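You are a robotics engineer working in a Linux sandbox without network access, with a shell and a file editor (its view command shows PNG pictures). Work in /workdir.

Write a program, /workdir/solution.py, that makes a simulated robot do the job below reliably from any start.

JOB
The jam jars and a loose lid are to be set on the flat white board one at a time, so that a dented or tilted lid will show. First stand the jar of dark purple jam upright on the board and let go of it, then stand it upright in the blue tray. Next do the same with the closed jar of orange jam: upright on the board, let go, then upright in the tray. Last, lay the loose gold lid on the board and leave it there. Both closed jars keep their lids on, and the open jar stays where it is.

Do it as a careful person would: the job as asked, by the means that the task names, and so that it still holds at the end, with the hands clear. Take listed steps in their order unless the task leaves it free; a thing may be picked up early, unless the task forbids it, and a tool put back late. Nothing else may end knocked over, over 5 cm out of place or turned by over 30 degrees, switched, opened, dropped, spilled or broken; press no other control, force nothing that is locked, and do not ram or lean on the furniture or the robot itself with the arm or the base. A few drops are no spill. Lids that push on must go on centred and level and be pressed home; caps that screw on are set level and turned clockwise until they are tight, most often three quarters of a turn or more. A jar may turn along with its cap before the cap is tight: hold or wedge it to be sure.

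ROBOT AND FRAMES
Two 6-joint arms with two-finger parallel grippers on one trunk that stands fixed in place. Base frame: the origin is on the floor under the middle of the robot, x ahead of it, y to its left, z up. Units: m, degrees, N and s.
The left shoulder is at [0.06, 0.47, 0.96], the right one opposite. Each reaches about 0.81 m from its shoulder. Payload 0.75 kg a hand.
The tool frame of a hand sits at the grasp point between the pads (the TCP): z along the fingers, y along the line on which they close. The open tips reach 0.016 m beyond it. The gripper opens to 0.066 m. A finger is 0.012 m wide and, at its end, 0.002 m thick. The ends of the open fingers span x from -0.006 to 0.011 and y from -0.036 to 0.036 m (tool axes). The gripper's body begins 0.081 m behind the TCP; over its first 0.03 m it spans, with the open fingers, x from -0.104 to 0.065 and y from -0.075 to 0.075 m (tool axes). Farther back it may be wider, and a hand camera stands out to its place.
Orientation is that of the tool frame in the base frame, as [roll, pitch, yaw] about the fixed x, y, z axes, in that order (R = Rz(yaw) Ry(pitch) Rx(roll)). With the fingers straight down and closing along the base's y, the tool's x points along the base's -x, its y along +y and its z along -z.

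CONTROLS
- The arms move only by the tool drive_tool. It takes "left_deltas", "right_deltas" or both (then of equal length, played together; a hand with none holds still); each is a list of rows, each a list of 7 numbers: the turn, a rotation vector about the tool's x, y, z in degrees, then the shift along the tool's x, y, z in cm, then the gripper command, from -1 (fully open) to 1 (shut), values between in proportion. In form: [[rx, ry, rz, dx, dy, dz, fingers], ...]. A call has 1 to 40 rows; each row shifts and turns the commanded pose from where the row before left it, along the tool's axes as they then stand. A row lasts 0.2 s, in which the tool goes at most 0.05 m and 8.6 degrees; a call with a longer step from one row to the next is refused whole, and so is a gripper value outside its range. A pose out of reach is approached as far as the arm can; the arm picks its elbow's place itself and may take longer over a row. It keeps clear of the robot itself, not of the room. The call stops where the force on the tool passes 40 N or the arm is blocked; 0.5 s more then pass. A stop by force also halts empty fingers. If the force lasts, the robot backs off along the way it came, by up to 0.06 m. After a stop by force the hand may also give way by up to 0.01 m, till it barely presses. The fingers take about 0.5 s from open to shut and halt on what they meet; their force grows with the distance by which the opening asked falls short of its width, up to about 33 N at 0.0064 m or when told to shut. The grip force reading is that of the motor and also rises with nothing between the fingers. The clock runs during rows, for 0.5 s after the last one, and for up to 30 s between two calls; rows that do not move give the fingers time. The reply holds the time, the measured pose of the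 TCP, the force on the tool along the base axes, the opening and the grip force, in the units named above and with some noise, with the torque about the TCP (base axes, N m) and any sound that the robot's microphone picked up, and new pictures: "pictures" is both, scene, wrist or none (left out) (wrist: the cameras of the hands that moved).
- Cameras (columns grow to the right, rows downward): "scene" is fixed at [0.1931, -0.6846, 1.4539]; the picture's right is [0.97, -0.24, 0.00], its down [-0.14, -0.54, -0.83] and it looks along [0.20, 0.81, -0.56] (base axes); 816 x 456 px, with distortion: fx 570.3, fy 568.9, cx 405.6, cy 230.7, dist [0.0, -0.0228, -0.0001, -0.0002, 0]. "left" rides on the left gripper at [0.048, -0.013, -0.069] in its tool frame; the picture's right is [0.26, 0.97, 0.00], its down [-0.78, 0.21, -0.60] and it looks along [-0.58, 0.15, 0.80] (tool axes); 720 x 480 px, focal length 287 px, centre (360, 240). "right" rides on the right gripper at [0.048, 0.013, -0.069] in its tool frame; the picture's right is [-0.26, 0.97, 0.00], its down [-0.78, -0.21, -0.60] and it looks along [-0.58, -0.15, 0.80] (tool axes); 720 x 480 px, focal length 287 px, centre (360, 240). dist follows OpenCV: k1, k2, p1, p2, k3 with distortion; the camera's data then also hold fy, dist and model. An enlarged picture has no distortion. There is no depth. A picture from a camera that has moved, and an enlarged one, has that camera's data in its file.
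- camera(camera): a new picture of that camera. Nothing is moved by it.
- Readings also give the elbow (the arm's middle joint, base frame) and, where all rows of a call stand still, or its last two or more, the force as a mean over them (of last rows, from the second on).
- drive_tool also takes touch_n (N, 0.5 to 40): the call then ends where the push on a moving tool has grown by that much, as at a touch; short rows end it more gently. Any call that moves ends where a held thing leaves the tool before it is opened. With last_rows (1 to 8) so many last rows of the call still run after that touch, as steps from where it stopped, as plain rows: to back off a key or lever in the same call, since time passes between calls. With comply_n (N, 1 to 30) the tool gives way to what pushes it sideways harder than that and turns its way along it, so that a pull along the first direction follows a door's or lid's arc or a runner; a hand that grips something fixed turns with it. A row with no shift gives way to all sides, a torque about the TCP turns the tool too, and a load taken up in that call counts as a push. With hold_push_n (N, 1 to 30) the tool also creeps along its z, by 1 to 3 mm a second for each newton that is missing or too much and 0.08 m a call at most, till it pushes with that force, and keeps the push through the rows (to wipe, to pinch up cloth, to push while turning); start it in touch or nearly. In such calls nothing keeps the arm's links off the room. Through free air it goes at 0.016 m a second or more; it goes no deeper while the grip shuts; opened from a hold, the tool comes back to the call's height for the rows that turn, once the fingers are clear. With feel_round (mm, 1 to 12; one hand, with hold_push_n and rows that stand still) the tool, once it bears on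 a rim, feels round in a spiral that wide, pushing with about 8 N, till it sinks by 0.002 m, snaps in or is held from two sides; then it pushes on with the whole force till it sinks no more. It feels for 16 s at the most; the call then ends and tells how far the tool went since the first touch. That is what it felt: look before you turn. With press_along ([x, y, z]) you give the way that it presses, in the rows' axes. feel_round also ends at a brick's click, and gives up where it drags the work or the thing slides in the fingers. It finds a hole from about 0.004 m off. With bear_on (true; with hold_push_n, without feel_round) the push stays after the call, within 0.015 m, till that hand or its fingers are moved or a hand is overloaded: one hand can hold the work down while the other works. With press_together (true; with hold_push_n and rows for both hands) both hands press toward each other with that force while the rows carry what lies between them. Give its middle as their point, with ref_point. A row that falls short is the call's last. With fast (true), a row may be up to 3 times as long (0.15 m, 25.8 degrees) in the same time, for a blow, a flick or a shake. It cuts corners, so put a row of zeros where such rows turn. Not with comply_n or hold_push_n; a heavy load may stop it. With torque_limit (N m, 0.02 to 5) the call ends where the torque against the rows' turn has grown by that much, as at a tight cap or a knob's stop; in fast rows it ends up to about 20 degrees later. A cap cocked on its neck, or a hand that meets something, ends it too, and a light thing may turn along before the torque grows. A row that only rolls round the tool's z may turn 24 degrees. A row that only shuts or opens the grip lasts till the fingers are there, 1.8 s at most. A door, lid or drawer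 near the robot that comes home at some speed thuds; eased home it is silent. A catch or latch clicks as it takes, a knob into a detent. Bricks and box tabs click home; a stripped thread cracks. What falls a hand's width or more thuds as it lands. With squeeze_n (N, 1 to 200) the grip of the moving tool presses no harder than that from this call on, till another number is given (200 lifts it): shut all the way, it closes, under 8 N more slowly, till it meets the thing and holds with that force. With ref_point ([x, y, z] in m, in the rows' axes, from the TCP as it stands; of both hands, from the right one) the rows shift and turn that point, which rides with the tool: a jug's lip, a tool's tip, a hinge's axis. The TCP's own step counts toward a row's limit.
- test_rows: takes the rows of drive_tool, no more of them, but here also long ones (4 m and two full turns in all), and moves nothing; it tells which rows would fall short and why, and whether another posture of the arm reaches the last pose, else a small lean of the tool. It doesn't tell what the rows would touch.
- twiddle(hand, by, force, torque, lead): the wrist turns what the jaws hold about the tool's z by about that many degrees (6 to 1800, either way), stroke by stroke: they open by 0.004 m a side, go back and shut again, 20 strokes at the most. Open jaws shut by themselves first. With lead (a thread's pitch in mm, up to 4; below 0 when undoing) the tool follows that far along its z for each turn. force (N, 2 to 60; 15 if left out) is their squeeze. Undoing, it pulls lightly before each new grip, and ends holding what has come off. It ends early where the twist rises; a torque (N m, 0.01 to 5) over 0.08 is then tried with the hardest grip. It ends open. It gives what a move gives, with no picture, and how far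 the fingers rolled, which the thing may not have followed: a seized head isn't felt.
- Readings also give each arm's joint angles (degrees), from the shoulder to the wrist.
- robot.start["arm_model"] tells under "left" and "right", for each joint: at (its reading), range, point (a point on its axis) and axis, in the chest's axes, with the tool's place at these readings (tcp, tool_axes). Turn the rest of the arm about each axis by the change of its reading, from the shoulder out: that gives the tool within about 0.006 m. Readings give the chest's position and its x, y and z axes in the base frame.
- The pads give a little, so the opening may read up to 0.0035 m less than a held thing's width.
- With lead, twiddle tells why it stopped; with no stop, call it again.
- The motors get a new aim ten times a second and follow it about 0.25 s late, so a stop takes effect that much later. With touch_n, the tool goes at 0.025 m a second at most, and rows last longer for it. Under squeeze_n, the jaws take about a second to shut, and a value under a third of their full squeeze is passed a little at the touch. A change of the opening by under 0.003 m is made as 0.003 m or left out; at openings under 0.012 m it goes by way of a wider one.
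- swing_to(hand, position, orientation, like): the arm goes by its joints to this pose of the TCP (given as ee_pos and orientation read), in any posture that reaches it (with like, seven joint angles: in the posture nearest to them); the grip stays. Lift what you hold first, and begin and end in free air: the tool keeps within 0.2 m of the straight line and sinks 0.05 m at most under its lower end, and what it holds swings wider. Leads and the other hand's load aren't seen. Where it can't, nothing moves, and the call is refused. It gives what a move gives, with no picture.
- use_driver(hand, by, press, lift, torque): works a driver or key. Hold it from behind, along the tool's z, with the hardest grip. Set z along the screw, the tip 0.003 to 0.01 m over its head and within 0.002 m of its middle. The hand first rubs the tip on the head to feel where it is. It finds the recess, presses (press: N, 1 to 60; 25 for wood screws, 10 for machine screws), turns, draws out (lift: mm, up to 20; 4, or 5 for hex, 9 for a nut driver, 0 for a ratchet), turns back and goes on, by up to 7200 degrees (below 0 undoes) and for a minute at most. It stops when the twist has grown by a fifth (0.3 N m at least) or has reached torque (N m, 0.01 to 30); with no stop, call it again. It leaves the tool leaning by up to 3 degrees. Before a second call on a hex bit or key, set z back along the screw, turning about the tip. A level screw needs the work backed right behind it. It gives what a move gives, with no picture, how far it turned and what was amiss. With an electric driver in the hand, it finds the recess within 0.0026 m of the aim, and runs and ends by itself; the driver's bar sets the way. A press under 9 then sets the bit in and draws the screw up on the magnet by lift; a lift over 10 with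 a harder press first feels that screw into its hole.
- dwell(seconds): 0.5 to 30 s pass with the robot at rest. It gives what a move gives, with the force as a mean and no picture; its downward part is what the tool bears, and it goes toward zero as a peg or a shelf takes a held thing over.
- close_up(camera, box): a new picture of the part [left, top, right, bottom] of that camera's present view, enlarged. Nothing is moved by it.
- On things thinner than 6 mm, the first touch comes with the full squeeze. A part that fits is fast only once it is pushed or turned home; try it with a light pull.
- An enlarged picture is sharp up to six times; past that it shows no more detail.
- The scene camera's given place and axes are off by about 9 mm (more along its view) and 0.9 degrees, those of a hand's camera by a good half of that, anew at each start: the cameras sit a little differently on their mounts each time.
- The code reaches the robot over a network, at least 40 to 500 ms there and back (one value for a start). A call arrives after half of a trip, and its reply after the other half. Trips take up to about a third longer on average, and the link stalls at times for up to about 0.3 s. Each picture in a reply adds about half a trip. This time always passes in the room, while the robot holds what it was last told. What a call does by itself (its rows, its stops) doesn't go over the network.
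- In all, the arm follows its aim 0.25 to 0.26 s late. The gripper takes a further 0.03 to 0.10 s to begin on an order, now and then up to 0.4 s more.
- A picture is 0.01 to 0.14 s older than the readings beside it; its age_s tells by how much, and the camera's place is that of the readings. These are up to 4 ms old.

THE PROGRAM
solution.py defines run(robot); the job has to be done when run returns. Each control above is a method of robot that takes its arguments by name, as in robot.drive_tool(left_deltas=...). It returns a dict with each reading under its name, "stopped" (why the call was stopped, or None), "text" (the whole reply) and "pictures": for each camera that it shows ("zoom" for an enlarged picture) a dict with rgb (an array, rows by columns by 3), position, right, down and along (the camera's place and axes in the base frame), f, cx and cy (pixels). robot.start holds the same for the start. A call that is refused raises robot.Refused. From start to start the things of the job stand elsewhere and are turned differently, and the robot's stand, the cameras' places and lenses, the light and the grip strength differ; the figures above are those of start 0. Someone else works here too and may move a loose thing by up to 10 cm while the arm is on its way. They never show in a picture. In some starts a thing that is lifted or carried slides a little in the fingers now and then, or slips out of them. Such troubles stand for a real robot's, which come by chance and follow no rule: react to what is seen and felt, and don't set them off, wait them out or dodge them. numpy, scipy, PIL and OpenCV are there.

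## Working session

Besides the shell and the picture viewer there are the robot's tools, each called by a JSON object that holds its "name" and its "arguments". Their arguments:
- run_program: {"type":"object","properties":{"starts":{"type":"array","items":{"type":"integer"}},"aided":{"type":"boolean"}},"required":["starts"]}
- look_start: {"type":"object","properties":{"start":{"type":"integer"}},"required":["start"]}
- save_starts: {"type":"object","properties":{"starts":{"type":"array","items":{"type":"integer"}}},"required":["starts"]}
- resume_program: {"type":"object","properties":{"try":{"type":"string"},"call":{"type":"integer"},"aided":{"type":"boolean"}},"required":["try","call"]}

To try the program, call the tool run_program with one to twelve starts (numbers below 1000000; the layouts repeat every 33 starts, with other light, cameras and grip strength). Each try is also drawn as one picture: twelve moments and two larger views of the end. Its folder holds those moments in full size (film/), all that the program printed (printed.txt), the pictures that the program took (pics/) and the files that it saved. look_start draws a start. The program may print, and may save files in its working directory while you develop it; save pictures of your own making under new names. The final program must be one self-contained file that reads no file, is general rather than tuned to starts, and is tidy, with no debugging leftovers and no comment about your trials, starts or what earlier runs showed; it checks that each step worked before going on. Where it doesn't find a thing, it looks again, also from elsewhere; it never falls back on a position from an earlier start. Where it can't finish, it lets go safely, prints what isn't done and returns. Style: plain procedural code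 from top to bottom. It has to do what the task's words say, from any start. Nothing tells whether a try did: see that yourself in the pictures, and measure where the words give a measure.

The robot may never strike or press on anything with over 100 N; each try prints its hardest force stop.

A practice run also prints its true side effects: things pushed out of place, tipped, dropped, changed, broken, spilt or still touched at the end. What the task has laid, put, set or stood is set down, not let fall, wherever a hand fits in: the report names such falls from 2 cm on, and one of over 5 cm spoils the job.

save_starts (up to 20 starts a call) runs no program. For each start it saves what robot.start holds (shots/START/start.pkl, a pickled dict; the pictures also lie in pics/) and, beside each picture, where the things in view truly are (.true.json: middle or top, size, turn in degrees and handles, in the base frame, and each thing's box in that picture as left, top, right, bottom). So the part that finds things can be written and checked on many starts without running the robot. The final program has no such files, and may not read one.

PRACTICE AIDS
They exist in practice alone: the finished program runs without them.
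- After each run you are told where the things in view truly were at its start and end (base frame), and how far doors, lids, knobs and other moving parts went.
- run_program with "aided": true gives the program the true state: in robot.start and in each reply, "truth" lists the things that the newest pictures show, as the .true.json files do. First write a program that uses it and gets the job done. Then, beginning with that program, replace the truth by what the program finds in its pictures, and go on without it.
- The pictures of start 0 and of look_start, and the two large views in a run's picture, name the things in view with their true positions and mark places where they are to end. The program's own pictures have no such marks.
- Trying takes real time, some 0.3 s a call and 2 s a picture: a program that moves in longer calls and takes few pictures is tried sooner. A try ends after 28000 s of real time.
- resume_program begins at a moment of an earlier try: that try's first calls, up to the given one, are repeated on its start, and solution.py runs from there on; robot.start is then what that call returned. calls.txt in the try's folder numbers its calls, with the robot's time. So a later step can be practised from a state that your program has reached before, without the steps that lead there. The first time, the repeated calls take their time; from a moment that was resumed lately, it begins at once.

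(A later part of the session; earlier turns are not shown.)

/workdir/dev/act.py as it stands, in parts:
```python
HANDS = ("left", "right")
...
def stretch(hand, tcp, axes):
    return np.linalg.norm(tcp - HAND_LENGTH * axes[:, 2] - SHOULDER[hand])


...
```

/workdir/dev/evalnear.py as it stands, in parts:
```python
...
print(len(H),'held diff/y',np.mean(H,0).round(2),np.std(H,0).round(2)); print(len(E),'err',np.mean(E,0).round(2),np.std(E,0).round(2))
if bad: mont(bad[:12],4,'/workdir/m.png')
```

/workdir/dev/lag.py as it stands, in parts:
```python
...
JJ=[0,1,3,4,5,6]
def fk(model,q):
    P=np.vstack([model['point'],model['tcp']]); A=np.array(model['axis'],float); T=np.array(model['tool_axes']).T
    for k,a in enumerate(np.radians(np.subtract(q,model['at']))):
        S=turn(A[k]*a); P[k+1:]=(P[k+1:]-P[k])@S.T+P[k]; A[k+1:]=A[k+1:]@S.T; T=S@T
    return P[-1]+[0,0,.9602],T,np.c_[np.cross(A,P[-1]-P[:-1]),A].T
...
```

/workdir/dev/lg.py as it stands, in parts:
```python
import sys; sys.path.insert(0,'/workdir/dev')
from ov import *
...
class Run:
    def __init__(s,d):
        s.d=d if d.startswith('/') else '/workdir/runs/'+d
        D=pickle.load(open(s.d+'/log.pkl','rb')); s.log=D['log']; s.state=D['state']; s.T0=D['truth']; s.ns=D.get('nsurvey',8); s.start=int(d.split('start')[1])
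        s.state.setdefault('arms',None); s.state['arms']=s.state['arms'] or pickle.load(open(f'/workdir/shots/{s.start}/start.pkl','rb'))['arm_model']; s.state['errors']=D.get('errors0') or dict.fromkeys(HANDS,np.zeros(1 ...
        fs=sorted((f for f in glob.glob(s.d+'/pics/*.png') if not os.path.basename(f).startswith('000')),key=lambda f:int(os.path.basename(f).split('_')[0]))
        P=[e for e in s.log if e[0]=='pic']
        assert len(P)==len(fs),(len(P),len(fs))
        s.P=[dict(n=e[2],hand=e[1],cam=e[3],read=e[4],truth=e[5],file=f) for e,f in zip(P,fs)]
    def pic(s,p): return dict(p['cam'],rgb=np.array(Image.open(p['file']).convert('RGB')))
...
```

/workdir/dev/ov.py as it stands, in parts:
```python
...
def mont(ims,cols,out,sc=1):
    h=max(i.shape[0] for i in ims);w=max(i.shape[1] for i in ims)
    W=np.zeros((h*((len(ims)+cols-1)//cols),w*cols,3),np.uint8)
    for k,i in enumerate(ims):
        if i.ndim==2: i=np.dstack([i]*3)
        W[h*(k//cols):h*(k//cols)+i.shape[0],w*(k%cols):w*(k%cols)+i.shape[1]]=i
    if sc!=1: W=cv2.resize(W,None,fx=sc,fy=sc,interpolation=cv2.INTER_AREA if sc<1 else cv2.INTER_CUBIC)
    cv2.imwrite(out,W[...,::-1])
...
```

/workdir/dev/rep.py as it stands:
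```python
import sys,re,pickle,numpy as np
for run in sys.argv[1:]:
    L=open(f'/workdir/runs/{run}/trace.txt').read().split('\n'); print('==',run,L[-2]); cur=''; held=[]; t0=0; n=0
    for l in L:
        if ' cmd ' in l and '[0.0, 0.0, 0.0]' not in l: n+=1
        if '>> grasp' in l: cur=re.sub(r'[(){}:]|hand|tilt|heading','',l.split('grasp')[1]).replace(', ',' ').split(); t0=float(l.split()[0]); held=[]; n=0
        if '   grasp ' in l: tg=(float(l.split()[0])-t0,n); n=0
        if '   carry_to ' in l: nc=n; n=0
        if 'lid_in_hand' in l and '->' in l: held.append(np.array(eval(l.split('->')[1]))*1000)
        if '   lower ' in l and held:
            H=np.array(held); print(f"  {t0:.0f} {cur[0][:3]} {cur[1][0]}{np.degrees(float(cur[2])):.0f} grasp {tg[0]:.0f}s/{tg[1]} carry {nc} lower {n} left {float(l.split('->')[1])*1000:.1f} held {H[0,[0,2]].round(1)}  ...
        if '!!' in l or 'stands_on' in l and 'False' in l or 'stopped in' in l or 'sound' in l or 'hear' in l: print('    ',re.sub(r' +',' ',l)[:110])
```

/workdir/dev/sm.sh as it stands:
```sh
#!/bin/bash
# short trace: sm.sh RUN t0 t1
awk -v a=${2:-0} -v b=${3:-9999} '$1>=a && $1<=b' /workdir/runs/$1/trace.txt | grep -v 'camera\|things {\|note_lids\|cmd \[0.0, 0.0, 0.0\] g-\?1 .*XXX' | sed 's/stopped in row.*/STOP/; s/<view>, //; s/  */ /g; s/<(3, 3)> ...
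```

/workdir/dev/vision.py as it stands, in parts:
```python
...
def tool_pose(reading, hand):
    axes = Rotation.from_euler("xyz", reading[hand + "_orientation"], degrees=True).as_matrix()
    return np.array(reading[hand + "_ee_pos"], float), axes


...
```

{"name": "run_program", "arguments": {"starts": [35,9,14,16,18,5,8,10,13,15]}}

```text
start 35: the program ran to its end; ended at 1285 s after 885 calls; force stops 50, the hardest at 40 N; side effects: none; picture: runs/008_start35/film.png
truly, at the start (base frame, m): blueberry jam jar middle [0.44, 0.231, 0.891], turned 73.0 degrees; melamine offcut middle [0.445, 0.1, 0.847], turned -175.0 degrees; hardware kit tray middle [0.673, 0.052, 0.859], turned -9.0 degrees; apricot jam jar middle [0.43, -0.086, 0.891], turned 95.0 degrees; lid middle [0.44, -0.22, 0.847], turned 90.0 degrees; lid middle [0.43, -0.086, 0.939], turned 94.0 degrees; fan heater middle [0.58, 0.65, 0.965], turned -90.0 degrees; fan heater heat dial middle [0.58, 0.585, 1.073], turned to 0.0 degrees (shut 0.0, open 120.0); apricot jam jar middle [0.557, -0.225, 0.891], turned 146.0 degrees; lid middle [0.44, 0.231, 0.939], turned 73.0 degrees
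truly, at the end (base frame, m): blueberry jam jar middle [0.641, 0.128, 0.895], turned 62.0 degrees; melamine offcut middle [0.445, 0.099, 0.847], turned -176.0 degrees; hardware kit tray middle [0.668, 0.05, 0.859], turned -10.0 degrees; apricot jam jar middle [0.601, -0.002, 0.895], turned 78.0 degrees; lid middle [0.44, -0.22, 0.847], turned 90.0 degrees; apricot jam jar middle [0.557, -0.225, 0.891], turned 146.0 degrees
truly, parts that move: fan heater heat dial turns from 0 (shut) to 120 (open) degrees: 0 at the start, 0 to 0 on the way, 0 at the end
Trying again: the right hand did not get where it should
Trying again: the orange lid does not come to rest on the tray
Trying again: the left hand was stopped
Trying again: the right hand was stopped
Trying again: the right hand was stopped
Trying again: the right hand was stopped
Trying again: the right hand was stopped
Stopped: the orange lid could not be brought to the tray
Not done: [('orange', 'tray'), ('loose', 'board')]

start 9: the program ran to its end; ended at 471 s after 468 calls; force stops 0; side effects: none; picture: runs/008_start9/film.png
truly, at the start (base frame, m): blueberry jam jar middle [0.354, 0.237, 0.891], turned 101.0 degrees; melamine offcut middle [0.339, 0.056, 0.847], turned 144.0 degrees; hardware kit tray middle [0.617, 0.038, 0.859], turned 50.0 degrees; apricot jam jar middle [0.361, -0.084, 0.891], turned -26.0 degrees; lid middle [0.39, -0.22, 0.847], turned 90.0 degrees; lid middle [0.361, -0.084, 0.939], turned -26.0 degrees; lid middle [0.354, 0.237, 0.939], turned 101.0 degrees; apricot jam jar middle [0.481, -0.277, 0.891], turned 67.0 degrees
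truly, at the end (base frame, m): blueberry jam jar middle [0.589, 0.115, 0.895], turned 106.0 degrees; melamine offcut middle [0.339, 0.056, 0.847], turned 144.0 degrees; hardware kit tray middle [0.617, 0.038, 0.859], turned 50.0 degrees; apricot jam jar middle [0.57, 0.017, 0.895], turned 49.0 degrees; lid middle [0.339, 0.06, 0.862], turned 127.0 degrees; apricot jam jar middle [0.481, -0.277, 0.891], turned 67.0 degrees; fan heater heat dial middle [0.53, 0.585, 1.073], turned to 0.0 degrees (shut 0.0, open 120.0); lid middle [0.589, 0.115, 0.943], turned 106.0 degrees
truly, parts that move: fan heater heat dial turns from 0 (shut) to 120 (open) degrees: 0 at the start, 0 to 0 on the way, 0 at the end; cutlery unit top drawer slides from 0 (shut) to 400 (open) mm: 0 at the start, 0 to 0 on the way, 0 at the end; vanity unit right door turns from 0 (shut) to 100 (open) degrees: 0 at the start, 0 to 0 on the way, 0 at the end; vanity unit left door turns from 0 (shut) to 100 (open) degrees: 0 at the start, 0 to 0 on the way, 0 at the end
Done.

start 14: the program ran to its end; ended at 638 s after 466 calls; force stops 0; side effects: none; picture: runs/008_start14/film.png
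truly, at the start (base frame, m): blueberry jam jar middle [0.495, 0.33, 0.891], turned -67.0 degrees; melamine offcut middle [0.343, 0.116, 0.847], turned 30.0 degrees; hardware kit tray middle [0.63, 0.127, 0.859], turned -175.0 degrees; apricot jam jar middle [0.409, -0.044, 0.891], turned -28.0 degrees; lid middle [0.39, -0.17, 0.847], turned 90.0 degrees; lid middle [0.409, -0.044, 0.939], turned -28.0 degrees; lid middle [0.495, 0.33, 0.939], turned -67.0 degrees; apricot jam jar middle [0.56, -0.172, 0.891], turned -154.0 degrees; fan heater heat dial middle [0.53, 0.635, 1.073], turned to 0.0 degrees (shut 0.0, open 120.0)
truly, at the end (base frame, m): blueberry jam jar middle [0.584, 0.191, 0.895], turned -77.0 degrees; melamine offcut middle [0.343, 0.116, 0.847], turned 30.0 degrees; hardware kit tray middle [0.63, 0.127, 0.859], turned -176.0 degrees; apricot jam jar middle [0.594, 0.07, 0.895], turned -10.0 degrees; lid middle [0.344, 0.117, 0.862], turned 100.0 degrees; lid middle [0.584, 0.191, 0.943], turned -77.0 degrees; fan heater heat dial middle [0.53, 0.635, 1.073], turned to 0.0 degrees (shut 0.0, open 120.0); apricot jam jar middle [0.56, -0.172, 0.891], turned -154.0 degrees; cleaning sponge middle [0.46, -0.52, 0.856]
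truly, parts that move: fan heater heat dial turns from 0 (shut) to 120 (open) degrees: 0 at the start, 0 to 0 on the way, 0 at the end; cutlery unit top drawer slides from 0 (shut) to 400 (open) mm: 0 at the start, 0 to 0 on the way, 0 at the end; vanity unit right door turns from 0 (shut) to 100 (open) degrees: 0 at the start, 0 to 0 on the way, 0 at the end; vanity unit left door turns from 0 (shut) to 100 (open) degrees: 0 at the start, 0 to 0 on the way, 0 at the end
Done.

start 16: the program ran to its end; ended at 662 s after 611 calls; force stops 0; side effects: jam jar tipped; picture: runs/008_start16/film.png
truly, at the start (base frame, m): blueberry jam jar middle [0.429, 0.224, 0.891], turned 14.0 degrees; melamine offcut middle [0.405, -0.016, 0.847], turned 129.0 degrees; hardware kit tray middle [0.665, 0.07, 0.859], turned -149.0 degrees; apricot jam jar middle [0.446, -0.17, 0.891], turned -124.0 degrees; lid middle [0.44, -0.27, 0.847], turned 90.0 degrees; lid middle [0.446, -0.17, 0.939], turned -124.0 degrees; lid middle [0.429, 0.224, 0.939], turned 14.0 degrees; apricot jam jar middle [0.556, -0.254, 0.891], turned -114.0 degrees
truly, at the end (base frame, m): blueberry jam jar middle [0.671, 0.153, 0.895], turned 9.0 degrees; melamine offcut middle [0.405, -0.016, 0.847], turned 129.0 degrees; hardware kit tray middle [0.665, 0.07, 0.859], turned -149.0 degrees; apricot jam jar middle [0.482, -0.169, 0.875], turned -141.0 degrees; lid middle [0.44, -0.27, 0.847], turned 90.0 degrees; lid middle [0.513, -0.206, 0.876], turned -141.0 degrees; apricot jam jar middle [0.556, -0.254, 0.891], turned -114.0 degrees
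truly, parts that move: fan heater heat dial turns from 0 (shut) to 120 (open) degrees: 0 at the start, 0 to 0 on the way, 0 at the end
Trying again: the right hand was stopped
Trying again: the orange lid was not found
Trying again: the orange lid was not found
Trying again: the orange lid was not found
Trying again: the orange lid was not found
Trying again: the orange lid was not found
Trying again: the orange lid was not found
Stopped: the orange lid could not be brought to the board
Not done: [('orange', 'board'), ('orange', 'tray'), ('loose', 'board')]

start 18: the program ran to its end; ended at 711 s after 535 calls; force stops 0; side effects: jam jar tipped; picture: runs/008_start18/film.png
truly, at the start (base frame, m): blueberry jam jar middle [0.495, 0.28, 0.891], turned -51.0 degrees; melamine offcut middle [0.387, 0.107, 0.847], turned -42.0 degrees; hardware kit tray middle [0.656, 0.056, 0.859], turned 174.0 degrees; apricot jam jar middle [0.465, -0.098, 0.891], turned 165.0 degrees; lid middle [0.44, -0.22, 0.847], turned 90.0 degrees; lid middle [0.465, -0.098, 0.939], turned 165.0 degrees; fan heater middle [0.58, 0.65, 0.965], turned -90.0 degrees; fan heater heat dial middle [0.58, 0.585, 1.073], turned to 0.0 degrees (shut 0.0, open 120.0); apricot jam jar middle [0.603, -0.238, 0.891], turned -115.0 degrees; lid middle [0.495, 0.28, 0.939], turned -51.0 degrees
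truly, at the end (base frame, m): blueberry jam jar middle [0.502, 0.192, 0.875], turned -43.0 degrees; melamine offcut middle [0.387, 0.107, 0.847], turned -42.0 degrees; hardware kit tray middle [0.667, 0.056, 0.859], turned 170.0 degrees; apricot jam jar middle [0.465, -0.098, 0.891], turned 165.0 degrees; lid middle [0.44, -0.22, 0.847], turned 90.0 degrees; lid middle [0.465, -0.098, 0.939], turned 165.0 degrees; lid middle [0.534, 0.228, 0.876], turned -43.0 degrees; fan heater heat dial middle [0.58, 0.585, 1.073], turned to 0.0 degrees (shut 0.0, open 120.0)
truly, parts that move: fan heater heat dial turns from 0 (shut) to 120 (open) degrees: 0 at the start, 0 to 0 on the way, 0 at the end
Trying again: the left hand was stopped
Trying again: the purple lid was not found
Trying again: the purple lid was not found
Trying again: the purple lid was not found
Trying again: the purple lid was not found
Trying again: the purple lid was not found
Trying again: the purple lid was not found
Stopped: the purple lid could not be brought to the tray
Not done: [('purple', 'tray'), ('orange', 'board'), ('orange', 'tray'), ('loose', 'board')]

start 5: the program ran to its end; ended at 86 s after 68 calls; force stops 0; side effects: none; picture: runs/008_start5/film.png
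truly, at the start (base frame, m): blueberry jam jar middle [0.299, 0.086, 0.891], turned 0.0 degrees; melamine offcut middle [0.298, -0.029, 0.847], turned 175.0 degrees; hardware kit tray middle [0.551, -0.003, 0.859], turned -135.0 degrees; apricot jam jar middle [0.31, -0.145, 0.891], turned 20.0 degrees; lid middle [0.34, -0.27, 0.847], turned 90.0 degrees; lid middle [0.299, 0.086, 0.939], turned 0.0 degrees; lid middle [0.31, -0.145, 0.939], turned 20.0 degrees; apricot jam jar middle [0.46, -0.294, 0.891], turned 134.0 degrees
truly, at the end (base frame, m): blueberry jam jar middle [0.299, 0.086, 0.891], turned 0.0 degrees; melamine offcut middle [0.298, -0.029, 0.847], turned 175.0 degrees; hardware kit tray middle [0.551, -0.003, 0.859], turned -135.0 degrees; apricot jam jar middle [0.31, -0.145, 0.891], turned 20.0 degrees; lid middle [0.34, -0.27, 0.847], turned 90.0 degrees; lid middle [0.31, -0.145, 0.939], turned 20.0 degrees; lid middle [0.299, 0.086, 0.939], turned 0.0 degrees; fan heater heat dial middle [0.48, 0.535, 1.073], turned to 0.0 degrees (shut 0.0, open 120.0); apricot jam jar middle [0.46, -0.294, 0.891], turned 134.0 degrees; fan heater middle [0.48, 0.6, 0.965], turned -90.0 degrees
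truly, parts that move: fan heater heat dial turns from 0 (shut) to 120 (open) degrees: 0 at the start, 0 to 0 on the way, 0 at the end
Stopped: the board was not found
Not done: [('purple', 'board'), ('purple', 'tray'), ('orange', 'board'), ('orange', 'tray'), ('loose', 'board')]

start 8: the program ran to its end; ended at 396 s after 446 calls; force stops 0; side effects: none; picture: runs/008_start8/film.png
truly, at the start (base frame, m): blueberry jam jar middle [0.349, 0.16, 0.891], turned -104.0 degrees; melamine offcut middle [0.292, -0.009, 0.847], turned 18.0 degrees; hardware kit tray middle [0.54, 0.06, 0.859], turned 165.0 degrees; apricot jam jar middle [0.303, -0.157, 0.891], turned -129.0 degrees; lid middle [0.34, -0.27, 0.847], turned 90.0 degrees; lid middle [0.303, -0.157, 0.939], turned -129.0 degrees; lid middle [0.349, 0.16, 0.939], turned -104.0 degrees; apricot jam jar middle [0.447, -0.288, 0.891], turned 35.0 degrees
truly, at the end (base frame, m): blueberry jam jar middle [0.519, 0.145, 0.895], turned -90.0 degrees; melamine offcut middle [0.292, -0.009, 0.847], turned 18.0 degrees; hardware kit tray middle [0.54, 0.06, 0.859], turned 165.0 degrees; apricot jam jar middle [0.48, 0.003, 0.895], turned -102.0 degrees; lid middle [0.291, -0.009, 0.862], turned 118.0 degrees; fan heater heat dial middle [0.48, 0.535, 1.073], turned to 0.0 degrees (shut 0.0, open 120.0); apricot jam jar middle [0.447, -0.288, 0.891], turned 35.0 degrees; lid middle [0.519, 0.145, 0.943], turned -90.0 degrees; fan heater middle [0.48, 0.6, 0.965], turned -90.0 degrees; lid middle [0.48, 0.003, 0.943], turned -102.0 degrees
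truly, parts that move: fan heater heat dial turns from 0 (shut) to 120 (open) degrees: 0 at the start, 0 to 0 on the way, 0 at the end; cutlery unit top drawer slides from 0 (shut) to 400 (open) mm: 0 at the start, 0 to 0 on the way, 0 at the end; vanity unit right door turns from 0 (shut) to 100 (open) degrees: 0 at the start, 0 to 0 on the way, 0 at the end; vanity unit left door turns from 0 (shut) to 100 (open) degrees: 0 at the start, 0 to 0 on the way, 0 at the end
Done.

start 10: the program ran to its end; ended at 401 s after 455 calls; force stops 0; side effects: none; picture: runs/008_start10/film.png
truly, at the start (base frame, m): blueberry jam jar middle [0.428, 0.269, 0.891], turned 75.0 degrees; melamine offcut middle [0.308, 0.059, 0.847], turned 63.0 degrees; hardware kit tray middle [0.548, 0.016, 0.859], turned 24.0 degrees; apricot jam jar middle [0.318, -0.106, 0.891], turned 105.0 degrees; lid middle [0.34, -0.22, 0.847], turned 90.0 degrees; lid middle [0.318, -0.106, 0.939], turned 105.0 degrees; lid middle [0.428, 0.269, 0.939], turned 75.0 degrees; apricot jam jar middle [0.578, -0.269, 0.891], turned 85.0 degrees
truly, at the end (base frame, m): blueberry jam jar middle [0.545, -0.063, 0.895], turned 19.0 degrees; melamine offcut middle [0.308, 0.059, 0.847], turned 63.0 degrees; hardware kit tray middle [0.548, 0.016, 0.859], turned 24.0 degrees; apricot jam jar middle [0.478, 0.063, 0.895], turned 130.0 degrees; lid middle [0.308, 0.062, 0.862], turned 113.0 degrees; fan heater heat dial middle [0.48, 0.585, 1.073], turned to 0.0 degrees (shut 0.0, open 120.0); lid middle [0.478, 0.063, 0.943], turned 130.0 degrees; apricot jam jar middle [0.578, -0.269, 0.891], turned 85.0 degrees; lid middle [0.545, -0.063, 0.943], turned 19.0 degrees
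truly, parts that move: fan heater heat dial turns from 0 (shut) to 120 (open) degrees: 0 at the start, 0 to 0 on the way, 0 at the end; cutlery unit top drawer slides from 0 (shut) to 400 (open) mm: 0 at the start, 0 to 0 on the way, 0 at the end; vanity unit right door turns from 0 (shut) to 100 (open) degrees: 0 at the start, 0 to 0 on the way, 0 at the end; vanity unit left door turns from 0 (shut) to 100 (open) degrees: 0 at the start, 0 to 0 on the way, 0 at the end
Done.

start 13: the program ran to its end; ended at 401 s after 448 calls; force stops 0; side effects: none; picture: runs/008_start13/film.png
truly, at the start (base frame, m): blueberry jam jar middle [0.317, 0.253, 0.891], turned 84.0 degrees; melamine offcut middle [0.339, 0.089, 0.847], turned 130.0 degrees; hardware kit tray middle [0.608, 0.154, 0.859], turned 44.0 degrees; apricot jam jar middle [0.359, -0.061, 0.891], turned -6.0 degrees; lid middle [0.39, -0.17, 0.847], turned 90.0 degrees; lid middle [0.317, 0.253, 0.939], turned 84.0 degrees; lid middle [0.359, -0.061, 0.939], turned -6.0 degrees; apricot jam jar middle [0.589, -0.207, 0.891], turned -9.0 degrees; fan heater heat dial middle [0.53, 0.635, 1.073], turned to 0.0 degrees (shut 0.0, open 120.0)
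truly, at the end (base frame, m): blueberry jam jar middle [0.592, 0.234, 0.895], turned 103.0 degrees; melamine offcut middle [0.339, 0.089, 0.847], turned 130.0 degrees; hardware kit tray middle [0.608, 0.154, 0.859], turned 44.0 degrees; apricot jam jar middle [0.575, 0.118, 0.895], turned 32.0 degrees; lid middle [0.34, 0.09, 0.862], turned 111.0 degrees; lid middle [0.592, 0.234, 0.943], turned 103.0 degrees; lid middle [0.575, 0.118, 0.943], turned 32.0 degrees; fan heater heat dial middle [0.53, 0.635, 1.073], turned to 0.0 degrees (shut 0.0, open 120.0); cleaning sponge middle [0.46, -0.52, 0.856]
truly, parts that move: fan heater heat dial turns from 0 (shut) to 120 (open) degrees: 0 at the start, 0 to 0 on the way, 0 at the end; cutlery unit top drawer slides from 0 (shut) to 400 (open) mm: 0 at the start, 0 to 0 on the way, 0 at the end; vanity unit right door turns from 0 (shut) to 100 (open) degrees: 0 at the start, 0 to 0 on the way, 0 at the end; vanity unit left door turns from 0 (shut) to 100 (open) degrees: 0 at the start, 0 to 0 on the way, 0 at the end
Done.

start 15: the program ran to its end; ended at 490 s after 455 calls; force stops 0; side effects: none; picture: runs/008_start15/film.png
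truly, at the start (base frame, m): blueberry jam jar middle [0.269, 0.249, 0.891], turned -18.0 degrees; melamine offcut middle [0.32, 0.098, 0.847], turned 100.0 degrees; hardware kit tray middle [0.562, 0.095, 0.859], turned 114.0 degrees; apricot jam jar middle [0.306, -0.047, 0.891], turned 90.0 degrees; lid middle [0.34, -0.17, 0.847], turned 90.0 degrees; lid middle [0.306, -0.047, 0.939], turned 89.0 degrees; lid middle [0.269, 0.249, 0.939], turned -18.0 degrees; apricot jam jar middle [0.563, -0.223, 0.891], turned 177.0 degrees
truly, at the end (base frame, m): blueberry jam jar middle [0.57, 0.142, 0.895], turned -6.0 degrees; melamine offcut middle [0.32, 0.098, 0.847], turned 100.0 degrees; hardware kit tray middle [0.562, 0.095, 0.859], turned 114.0 degrees; apricot jam jar middle [0.508, 0.042, 0.895], turned 110.0 degrees; lid middle [0.321, 0.098, 0.862], turned 109.0 degrees; fan heater heat dial middle [0.48, 0.635, 1.073], turned to 0.0 degrees (shut 0.0, open 120.0); lid middle [0.57, 0.142, 0.943], turned -6.0 degrees; lid middle [0.508, 0.042, 0.943], turned 110.0 degrees; cleaning sponge middle [0.41, -0.52, 0.856]; apricot jam jar middle [0.563, -0.223, 0.891], turned 177.0 degrees
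truly, parts that move: fan heater heat dial turns from 0 (shut) to 120 (open) degrees: 0 at the start, 0 to 0 on the way, 0 at the end; cutlery unit top drawer slides from 0 (shut) to 400 (open) mm: 0 at the start, 0 to 0 on the way, 0 at the end; vanity unit right door turns from 0 (shut) to 100 (open) degrees: 0 at the start, 0 to 0 on the way, 0 at the end; vanity unit left door turns from 0 (shut) to 100 (open) degrees: 0 at the start, 0 to 0 on the way, 0 at the end
Done.
```

```bash
cd /workdir
sort -k2 -n /tmp/mem.txt | tail -2; python3 dev/rep.py 008_start{16,18} | grep -v 'not found' | cut -c1-170; grep -h 'stopped in' runs/008_start1[68]/trace.txt | cut -c1-500
```

```text
01:54 1252 2731 0.13
01:44 1261 2723 2.13
== 008_start16 662.0 cpu 48
  64 pur l40 grasp 16s/6 carry 10 lower 10 left 2.3 held [2.4 6.1] drift [ 0.5 -0.6] max 0.7
  134 pur l56 grasp 17s/7 carry 11 lower 15 left -2.1 held [-3.1  9. ] drift [ 0.5 -0.5] max 1.9
     256.5 #254 r cmd [-9.5, 32.2, 4.3] g1 at [0.4288, -0.1003, 0.9906] F [1.1, 0.8, 1.9] q [11, 96, 3, 36] gap 0.0
     256.5 !! carry_to Trouble('the right hand was stopped')
     256.5 !! deliver Trouble('the right hand was stopped')
     660.0 !! transfer Trouble('the orange lid could not be brought to the board')
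== 008_start18 710.9 cpu 39
  85 pur l28 grasp 20s/7 carry 8 lower 8 left 0.4 held [3.6 3.4] drift [-0.5 -0.5] max 0.5
     202.2 #156 l cmd [42.1, 6.9, -0.5] g1 at [0.4532, 0.1068, 1.006] F [-0.8, 1.8, -0.1] q [8, 106, -34, 15] gap 0
     202.2 !! carry_to Trouble('the left hand was stopped')
     202.2 !! deliver Trouble('the left hand was stopped')
     708.3 !! transfer Trouble('the purple lid could not be brought to the tray')
256.5       #254 r cmd [-9.5, 32.2, 4.3] g1 at [0.4288, -0.1003, 0.9906] F [1.1, 0.8, 1.9] q [11, 96, 3, 36] gap 0.0 25.8 stopped in row 4 (right hand): the held thing left the tool; the commanded pose is now the measured one 
202.2       #156 l cmd [42.1, 6.9, -0.5] g1 at [0.4532, 0.1068, 1.006] F [-0.8, 1.8, -0.1] q [8, 106, -34, 15] gap 0.0 18.1 stopped in row 4 (left hand): the held thing left the tool; the commanded pose is now the measured one 
```

```bash
cd /workdir && python3 dev/rep.py 008_start{9,14,8,10,13,15,35} | cut -c1-150 | grep -v '#' | head -70
```

```text
== 008_start9 471.2 cpu 48
  64 pur l28 grasp 19s/7 carry 7 lower 7 left -0.3 held [5.6 3.7] drift [ 0.4 -0.1] max 0.7
  128 pur l44 grasp 16s/6 carry 9 lower 13 left 1.6 held [2.4 6.1] drift [-0.2 -0.1] max 0.3
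  209 ora r40 grasp 23s/10 carry 6 lower 10 left 1.2 held [1.8 6. ] drift [ 0.1 -0.9] max 0.9
  279 ora l60 grasp 16s/6 carry 13 lower 14 left -0.9 held [-1.1  9.1] drift [-1.3  1.2] max 4.0
  370 loo r32 grasp 26s/12 carry 9 lower 7 left 0.0 held [ 5.5 13.3] drift [-0.1  0. ] max 0.7
== 008_start14 638.1 cpu 51
  85 pur l28 grasp 28s/10 carry 9 lower 6 left 1.6 held [5.3 2.1] drift [-0.1  1.2] max 1.5
  187 pur l36 grasp 22s/6 carry 9 lower 14 left 0.7 held [2.7 3.8] drift [ 1.8 -0.6] max 1.9
  293 ora l44 grasp 26s/9 carry 8 lower 8 left 0.4 held [1.6 5.1] drift [0.2 1.5] max 1.5
  387 ora l52 grasp 33s/12 carry 9 lower 12 left -2.0 held [-1.6  8.4] drift [1. 0.] max 1.6
  508 loo r36 grasp 22s/6 carry 9 lower 7 left 0.1 held [ 5.2 12.5] drift [0.3 0.7] max 0.8
== 008_start8 395.9 cpu 48
  78 pur l28 grasp 16s/8 carry 7 lower 10 left 0.4 held [3.6 3.4] drift [ 0.5 -0.8] max 0.9
  136 pur l28 grasp 14s/7 carry 11 lower 10 left 2.2 held [3.3 3.2] drift [ 0.1 -0.5] max 1.0
  204 ora r28 grasp 14s/6 carry 6 lower 6 left 0.6 held [4.5 5.1] drift [0.1 0.3] max 0.6
  253 ora l44 grasp 16s/8 carry 8 lower 10 left 0.5 held [0.3 5.7] drift [ 0.4 -0.4] max 0.8
  313 loo r28 grasp 17s/7 carry 8 lower 6 left 1.1 held [ 4.3 13.4] drift [-0.3  0.3] max 0.5
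== 008_start10 400.5 cpu 50
  63 pur l28 grasp 18s/10 carry 10 lower 8 left 0.6 held [3.5 2.3] drift [ 0.  -0.1] max 0.8
  130 pur r44 grasp 14s/7 carry 10 lower 12 left 1.3 held [0.8 6.9] drift [ 2.5 -4.7] max 4.7
  198 ora r36 grasp 14s/6 carry 7 lower 9 left 1.6 held [2.5 3.2] drift [-0.7  0.3] max 0.7
  257 ora l36 grasp 18s/9 carry 8 lower 13 left 0.7 held [1.7 6.1] drift [ 1.2 -1.6] max 2.0
  323 loo r28 grasp 14s/6 carry 9 lower 6 left 1.6 held [ 4.7 12.6] drift [ 0.6 -0.6] max 0.6
== 008_start13 401.1 cpu 49
  61 pur l28 grasp 15s/7 carry 6 lower 9 left 0.1 held [3.9 4.8] drift [-0.5  0.5] max 0.6
  117 pur l32 grasp 17s/8 carry 11 lower 14 left 2.5 held [4.1 4.9] drift [0.3 0.3] max 0.6
  194 ora l40 grasp 20s/10 carry 6 lower 9 left 0.5 held [2.6 4.9] drift [0.1 0.6] max 0.6
  256 ora l44 grasp 15s/7 carry 8 lower 12 left 2.1 held [0.3 6. ] drift [ 1.2 -0.3] max 1.2
  321 loo r32 grasp 17s/8 carry 8 lower 7 left -1.5 held [ 5.8 10.7] drift [-0.3  1.3] max 1.8
== 008_start15 490.0 cpu 56
  90 pur l28 grasp 18s/6 carry 7 lower 6 left 0.7 held [5.1 4.1] drift [-0.1  0.7] max 0.7
  155 pur l40 grasp 18s/7 carry 9 lower 10 left 1.5 held [2.3 6.5] drift [ 0.8 -1.4] max 2.0
  236 ora l32 grasp 27s/12 carry 6 lower 9 left 0.3 held [3.3 5.8] drift [ 0.  -0.7] max 0.7
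  310 ora l44 grasp 22s/9 carry 8 lower 14 left 1.3 held [0.5 6.1] drift [ 1.  -1.4] max 1.5
  394 loo r28 grasp 17s/6 carry 8 lower 8 left -1.3 held [ 4.8 12.7] drift [0.5 0.6] max 0.8
== 008_start35 1284.6 cpu 78
  101 pur l28 grasp 20s/6 carry 6 lower 9 left 0.1 held [4.2 4.1] drift [-0.9  1.8] max 1.8
  177 pur l56 grasp 34s/12 carry 7 lower 14 left 3.0 held [-3.6 10.1] drift [-0.1 -1. ] max 3.5
  278 ora l52 grasp 27s/9 carry 7 lower 9 left 0.0 held [-1.3  5.2] drift [ 0.7 -0.6] max 0.7
     446.4 !! carry_to Trouble('the right hand did not get where it should')
     446.4 !! deliver Trouble('the right hand did not get where it should')
  373 ora r64 grasp 58s/23 carry 8 lower 11 left -0.2 held [-2.2 10.2] drift [ 0.6 -0.4] max 0.6
  496 ora r64 grasp 40s/14 carry 26 lower 9 left 13.4 held [-1.2  8.2] drift [12.5  5.5] max 12.5
  496 ora r64 grasp 40s/14 carry 21 lower 10 left 14.8 held [-1.2  8.2] drift [12.8  5. ] max 13.1
  496 ora r64 grasp 40s/14 carry 22 lower 8 left 15.1 held [-1.2  8.2] drift [12.6  5.4] max 13.1
  496 ora r64 grasp 40s/14 carry 20 lower 9 left 15.4 held [-1.2  8.2] drift [13.2  5.3] max 13.4
  496 ora r64 grasp 40s/14 carry 21 lower 7 left 16.1 held [-1.2  8.2] drift [13.1  5.7] max 13.9
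     832.3 !! deliver Trouble('the orange lid does not come to rest on the tray')
     859.8 !! carry_to Trouble('the right hand was stopped')
  496 ora r64 grasp 40s/14 carry 21 lower 19 left 31.9 held [-1.2  8.2] drift [13.3  5.7] max 13.9
     927.6 !! carry_to Trouble('the left hand was stopped')
     927.6 !! deliver Trouble('the left hand was stopped')
     944.9 !! carry_to Trouble('the left hand was stopped')
  880 ora l64 grasp 32s/12 carry 21 lower 16 left 2.4 held [-3.8  8.3] drift [0.7 0.8] max 0.8
     1018.2 !! carry_to Trouble('the right hand was stopped')
     1018.2 !! deliver Trouble('the right hand was stopped')
     1033.0 !! carry_to Trouble('the right hand did not get where it should')
  965 ora r64 grasp 36s/12 carry 21 lower 22 left 5.5 held [ 0.8 10.8] drift [-0.1 -0.1] max 0.1
     1091.4 !! carry_to Trouble('the right hand was stopped')
     1091.4 !! deliver Trouble('the right hand was stopped')
     1106.1 !! carry_to Trouble('the right hand was stopped')
  1056 ora r64 grasp 20s/6 carry 21 lower 17 left 2.0 held [-3.9  9.1] drift [0.6 0.5] max 0.6
     1170.4 !! carry_to Trouble('the right hand was stopped')
     1170.4 !! deliver Trouble('the right hand was stopped')
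     1186.5 !! carry_to Trouble('the right hand was stopped')
  1126 ora r64 grasp 28s/11 carry 21 lower 16 left 2.1 held [-2.8  9.5] drift [0. 1.] max 1.0
     1244.0 !! carry_to Trouble('the right hand was stopped')
     1244.0 !! deliver Trouble('the right hand was stopped')
     1260.7 !! carry_to Trouble('the right hand was stopped')
```

```bash
cd /workdir && W=170 dev/sm.sh 008_start16 243 262 | grep -v 'cmd \[0.0,0.0,0.0\]\|nearest' | head -20; ls runs/008_start16/film; cat > /tmp/show.py <<'EOF'
import sys; sys.path.insert(0,'/workdir/dev')
from lg import *
ims=[]
for a in sys.argv[2:]:
    run,ns=a.split(':'); R=Run(run)
    for n in ns.split(','):
        p=min(R.P,key=lambda p:abs(p['n']-int(n))); im=R.pic(p)['rgb'].copy(); cv2.putText(im,f"{run[-2:]} {p['hand'][0]}{p['n']}",(10,470),0,1,(0,255,0),2); ims.append(im)
mont(ims,min(len(ims),2 if len(ims)<5 else 3),'/workdir/m.png',float(sys.argv[1]))
EOF
python3 /tmp/show.py 0.7 008_start16:253,260,263 008_start18:155,162,165
```

```text
244.2 #242 r cmd [0.9,1.8,45.5] g1 at [0.4431,-0.1704,0.969] F [0.0,1.3,-16.4] q [8,105,3,34] gap 0.0601 32.9 
245.2 #243 r cmd [-0.2,0.8,11.2] g1 at [0.4449,-0.1692,0.9833] F [15.5,10.3,-7.2] q [6,105,3,33] gap 0.0601 33.0 
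246.1 lid_in_hand (,right,orange,0.5585) -> [0.0033,-0.0,0.0029]
247.4 goal_in_view (,board) -> True
249.8 #248 r cmd [-7.8,35.0,-14.1] g1 at [0.4365,-0.1359,0.9887] F [-14.3,-11.0,-8.6] q [8,101,2,34] gap 0.0601 32.2 
250.6 #249 r cmd [-1.7,0.5,-8.9] g1 at [0.4358,-0.1345,0.9803] F [-7.1,-7.1,-2.7] q [9,101,2,34] gap 0.0601 32.9 
251.4 lid_in_hand (,right,orange,0.5585) -> [0.0029,-0.0,0.0041]
252.8 goal_in_view (,board) -> False
256.5 #254 r cmd [-9.5,32.2,4.3] g1 at [0.4288,-0.1003,0.9906] F [1.1,0.8,1.9] q [11,96,3,36] gap 0.0 25.8 STOP
256.5 !! carry_to Trouble('the right hand was stopped')
256.5 !! deliver Trouble('the right hand was stopped')
256.5 >> recover (,orange,{hand:right,tilt:0.5585,heading:0.7207})
259.6 #256 r cmd [1.0,0.7,40.2] g-1 at [0.4283,-0.1004,1.0135] F [0.3,0.0,-10.3] q [10,93,3,41] gap 0.066 0.1 
261.0 #257 r cmd [-38.2,-37.6,19.4] g-1 at [0.3931,-0.1349,1.0432] F [11.5,12.1,1.8] q [0,101,3,42] gap 0.066 0.1 
261.0 recover -> None
261.0 TRUTH 
261.0 >> search (,orange)
00_0s.png
01_34s.png
02_62s.png
03_97s.png
04_123s.png
05_173s.png
06_214s.png
07_297s.png
08_369s.png
09_507s.png
10_593s.png
11_662s.png
```

View /workdir/m.png

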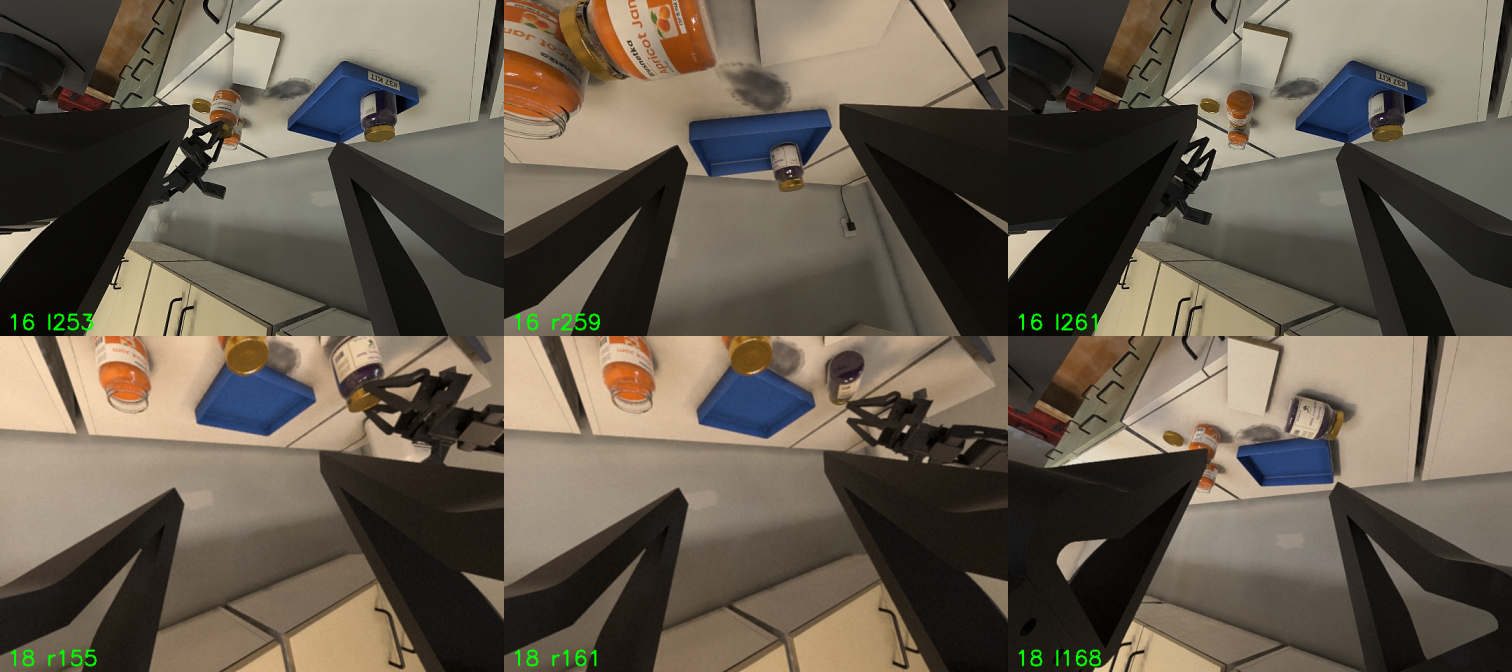

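```bash
cd /workdir && W=150 dev/sm.sh 008_start35 425 470 | grep -v 'cmd \[0.0,0.0,0.0\]\|nearest\|goal_in' | sed 's/gap 0.0[0-9]* [0-9.]*//' | head -32; grep 'stopped in' runs/008_start35/trace.txt | sed 's/.*stopped in//' | sed 's/[0-9]\+/N/g' | sort | uniq -c
```

```text
426.5 #323 r cmd [-2.9,-3.8,-7.5] g-1 at [0.4523,0.0798,0.9604] F [11.2,13.8,-6.1] q [36,77,79,15]  
430.6 grasp -> None
430.6 TRUTH 
430.6 >> deliver (,orange,tray,{hand:right,tilt:1.1170,heading:1.1765})
430.6 >> carry_to (,orange,{hand:right,tilt:1.1170,heading:1.1765},[0.6206,-0.017,0.943],0.4701,tray)
431.7 lid_in_hand (,right,orange,1.1170) -> [-0.0022,-0.0,0.0102]
435.2 #329 r cmd [2.7,5.0,44.6] g1 at [0.4507,0.0792,0.9668] F [3.0,2.9,-15.6] q [36,75,60,17]  
437.6 #330 r cmd [1.7,1.3,32.0] g1 at [0.4528,0.082,0.9761] F [16.6,18.3,-22.6] q [36,74,58,17]  
439.1 #331 r cmd [-1.9,-4.6,15.7] g1 at [0.4521,0.083,0.9777] F [-1.8,0.1,-0.9] q [36,74,60,17]  STOP
441.1 #332 r cmd [0.7,-4.2,28.3] g1 at [0.4521,0.08,0.9711] F [17.9,19.8,-11.8] q [36,74,58,18]  
443.7 #333 r cmd [-0.9,0.9,27.5] g1 at [0.4522,0.08,0.9729] F [-0.4,0.3,0.6] q [36,75,60,17]  STOP
446.4 #334 r cmd [-0.2,1.8,37.4] g1 at [0.4504,0.0803,0.9727] F [8.1,7.9,-10.4] q [36,74,59,18]  
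446.4 !! carry_to Trouble('the right hand did not get where it should')
446.4 !! deliver Trouble('the right hand did not get where it should')
446.4 >> recover (,orange,{hand:right,tilt:1.1170,heading:1.1765})
446.4 >> carry_to (,orange,{hand:right,tilt:1.1170,heading:1.1765},[0.451,0.0913,0.955],1.1765)
447.5 lid_in_hand (,right,orange,1.1170) -> [-0.0021,0.0,0.0103]
449.6 #337 r cmd [0.2,-2.6,-5.1] g1 at [0.4515,0.0803,0.9724] F [16.8,18.8,-13.0] q [35,76,71,16]  
450.7 lid_in_hand (,right,orange,1.1170) -> [-0.0017,-0.0,0.0105]
452.8 #340 r cmd [1.5,0.6,5.1] g1 at [0.454,0.0779,0.9713] F [10.8,9.7,-15.4] q [35,76,70,15]  
453.9 lid_in_hand (,right,orange,1.1170) -> [-0.0016,0.0,0.0098]
453.9 carry_to -> ([0.4473,0.0825,0.9578],)
453.9 >> lower (,right,[0.4473,0.0825,0.9578],)
456.9 #343 r cmd [-3.3,3.2,-15.5] g1 at [0.4514,0.0812,0.9761] F [1.0,0.7,-7.1] q [35,76,74,15]  
458.6 #344 r cmd [2.1,-1.5,-7.6] g1 at [0.4511,0.0809,0.9757] F [1.6,1.7,-4.3] q [35,76,74,16]  
460.0 #345 r cmd [2.5,-0.9,-5.5] g1 at [0.4525,0.079,0.9734] F [-10.5,-11.4,-1.6] q [35,76,71,15]  
461.7 #346 r cmd [-0.8,1.7,-5.2] g1 at [0.4535,0.0799,0.974] F [-6.8,-5.3,0.2] q [35,76,74,15]  
463.2 #347 r cmd [-2.1,0.6,-6.0] g1 at [0.453,0.0801,0.9686] F [-6.9,-7.8,0.3] q [36,76,74,15]  
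464.7 #348 r cmd [-1.6,-0.4,-5.6] g1 at [0.4515,0.0813,0.9652] F [-2.8,-3.9,-0.9] q [36,77,74,15]  
466.3 #349 r cmd [1.9,-2.8,-6.0] g1 at [0.4517,0.0812,0.9616] F [1.3,4.0,-1.1] q [36,77,77,15]  
467.7 #350 r cmd [-0.4,0.5,-2.9] g1 at [0.4519,0.0805,0.9603] F [2.7,2.0,2.7] q [36,77,79,15]  
468.8 #351 r cmd [-0.6,0.4,-3.2] g1 at [0.4518,0.0806,0.9603] F [0.6,-0.8,2.6] q [36,77,79,15]  
      6  row N (left hand): the force on the tool passed its limit at N N (the readings are from after the stop); the commanded pose is now the measured one 
      1  row N (right hand): the arm was blocked; the commanded pose is now the measured one 
     44  row N (right hand): the force on the tool passed its limit at N N (the readings are from after the stop); the commanded pose is now the measured one 
```

```bash
cd /workdir && python3 - <<'EOF'
import sys; sys.path.insert(0,'/workdir/dev')
from lg import *
s=open('/workdir/dev/lg.py').read()
D=pickle.load(open('runs/008_start5/log.pkl','rb')); print([ (e[1][0],e[2]) for e in D['log'] if e[0]=='pic'])
EOF
sed -i "s/s.ns=D.get('nsurvey',8)/s.ns=D.get('nsurvey') or 8/; s#/workdir/shots/{s.start}/#/workdir/shots/{s.start%33}/#" dev/lg.py; python3 /tmp/show.py 0.7 008_start5:4,13,36,40,52,56
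```

```text
[('l', 3), ('l', 6), ('r', 9), ('r', 12), ('l', 15), ('r', 19), ('l', 23), ('r', 27), ('l', 31), ('r', 34), ('l', 37), ('l', 40), ('l', 44), ('l', 47), ('l', 50), ('r', 53), ('r', 56), ('r', 60), ('r', 63), ('r', 66)]
```

View /workdir/m.png

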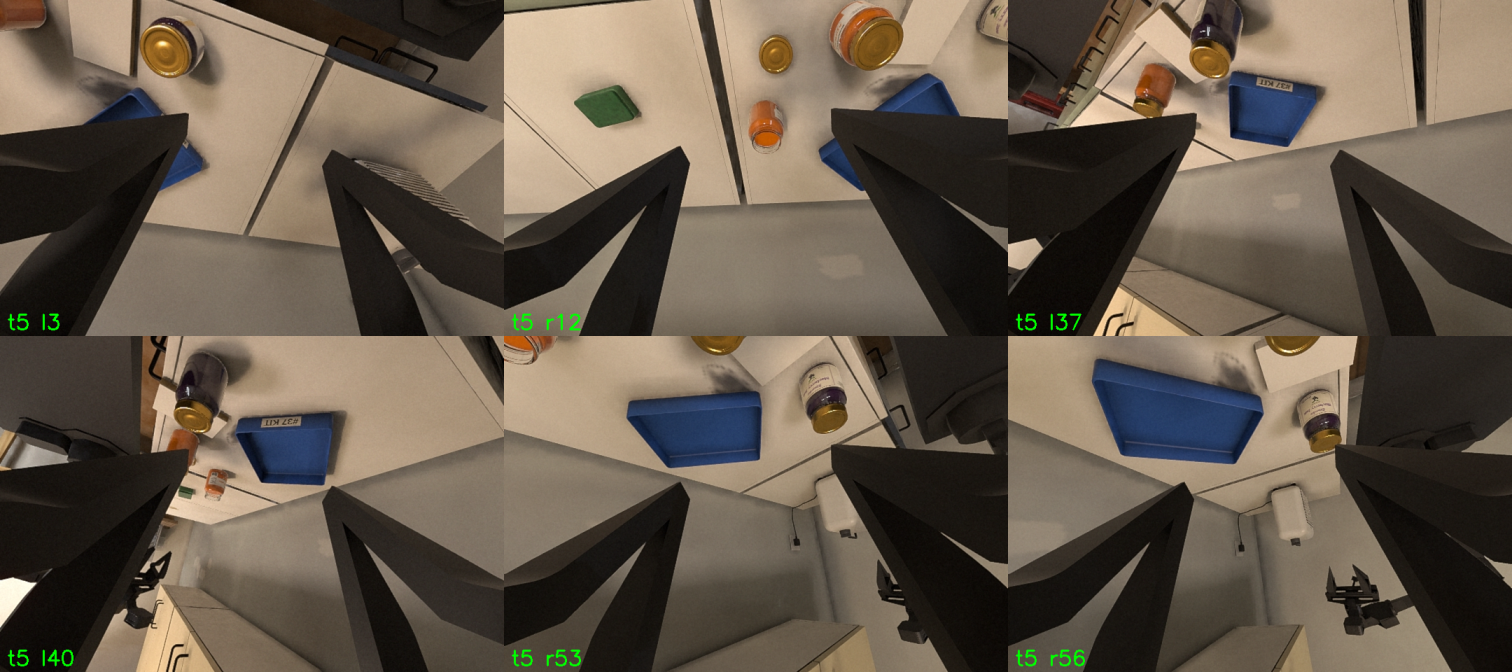

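```bash
cd /workdir && cat > dev/torq.py <<'EOF'
import sys; sys.path.insert(0,'/workdir/dev')
from lag import *
def torques(run):
    D=pickle.load(open(f'/workdir/runs/{run}/log.pkl','rb')); arms=D['state']['arms']; out={}
    for h in HANDS:
        L=[]; q0=None
        for e in D['log']:
            if e[0]!='move' or e[1]!=h: continue
            rd=e[3]; q=np.array(rd[h+'_joint angles']); J=fk(arms[h],q)[2]; t=J.T@np.r_[rd[h+'_force'],rd[h+'_moment']]
            if q0 is not None: L.append(np.r_[e[2],0.05<rd[h+'_finger_gap']<0.064,t[JJ],(q-q0)[JJ],np.linalg.norm(rd[h+'_force']),stretch(h,*tool_pose(rd,h)),bool(rd['stopped']),rd[h+'_grasp_force']>25])
            q0=q
        out[h]=np.array(L)
    return out
if __name__=='__main__':
  for run in sys.argv[1:]:
    s=run[-2:]+' '
    for h,L in torques(run).items():
        s+=h[0]
        for j in(1,2):
            for held in (0,1):
                m=(L[:,17]==held)&(L[:,16]==0)&(L[:,15]>.42)
                f=lambda sg:(lambda x:f'{np.median(x):5.1f}' if len(x) else '     ')(L[m&(sg*L[:,8+j]>.5),2+j])
                s+=f' [{f(1)}{f(-1)}]'
        s+=f' F{L[:,14].max():.0f} |'
    print(s)
EOF
python3 dev/torq.py 007_start{2,3,4,6,7,11,12} 008_start{35,9,14,16,18,8,10,13,15}
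```

```text
t2 l [  1.2  2.0] [          ] [ -2.4  4.6] [          ] F29 |r [ -1.4  3.0] [          ] [ -2.5  3.4] [          ] F26 |
t3 l [  0.8  1.8] [  3.2  4.0] [ -3.6  3.5] [ -0.7  7.2] F26 |r [  1.4  1.0] [          ] [ -3.7  5.4] [          ] F29 |
t4 l [  0.9  0.8] [  3.8  5.6] [ -4.3  4.6] [ -1.5  8.0] F28 |r [  1.0  0.6] [          ] [ -3.1  4.5] [          ] F26 |
t6 l [  1.4  3.6] [          ] [ -3.4  5.9] [          ] F33 |r [  1.3  1.0] [          ] [ -4.4  5.1] [          ] F29 |
t7 l [  2.6  0.4] [          ] [ -2.3  4.8] [          ] F30 |r [  1.1  1.3] [          ] [ -2.7  5.3] [          ] F29 |
11 l [  1.1  1.1] [  3.7  3.5] [ -3.6  4.4] [ -1.7  8.0] F28 |r [  0.9  0.4] [          ] [ -3.4  4.2] [          ] F26 |
12 l [  1.4  1.9] [  3.7  3.1] [ -4.4  4.7] [ -1.6  7.9] F30 |r [  1.2  0.4] [          ] [ -4.3  5.1] [          ] F26 |
35 l [  0.1  1.6] [  3.6  5.1] [ -3.7  3.3] [ -1.3  6.7] F31 |r [ -2.7  3.3] [ -0.3  7.2] [ -3.1  2.6] [ -0.5  6.6] F40 |
t9 l [  1.0  2.2] [  2.9     ] [ -4.3  2.8] [ -1.0  7.0] F26 |r [  0.8  0.4] [  3.8     ] [ -4.1  3.2] [       7.3] F21 |
14 l [  1.2  2.3] [          ] [ -1.5  4.8] [          ] F26 |r [  1.1  0.3] [          ] [ -3.2  6.0] [          ] F31 |
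16 l [  1.1 -0.1] [  3.2  7.7] [ -3.8  4.0] [ -0.7  7.1] F26 |r [  1.2 -0.4] [  2.5     ] [ -4.5  4.7] [       7.7] F27 |
18 l [  1.4 -0.6] [          ] [ -4.4  5.0] [          ] F27 |r [  1.2 -0.4] [          ] [ -4.1  4.8] [          ] F27 |
t8 l [  1.1  0.0] [  3.4  7.0] [ -4.2  3.8] [ -1.0  7.4] F25 |r [  0.9  2.0] [  3.8     ] [ -4.2  3.1] [ -1.1  8.0] F24 |
10 l [  1.4  1.4] [  4.0     ] [ -4.0  4.0] [ -1.7  8.2] F25 |r [  0.8  0.8] [  3.6  4.3] [ -4.1  4.5] [ -0.9  7.6] F26 |
13 l [  0.9  1.8] [  3.9  4.5] [ -4.4  3.8] [ -1.7  8.0] F26 |r [  1.4 -0.6] [          ] [ -5.4  5.5] [          ] F27 |
15 l [  1.0  1.0] [  3.6  3.4] [ -4.4  4.3] [ -1.3  7.5] F26 |r [  1.1 -0.2] [          ] [ -3.8  5.3] [          ] F30 |
```

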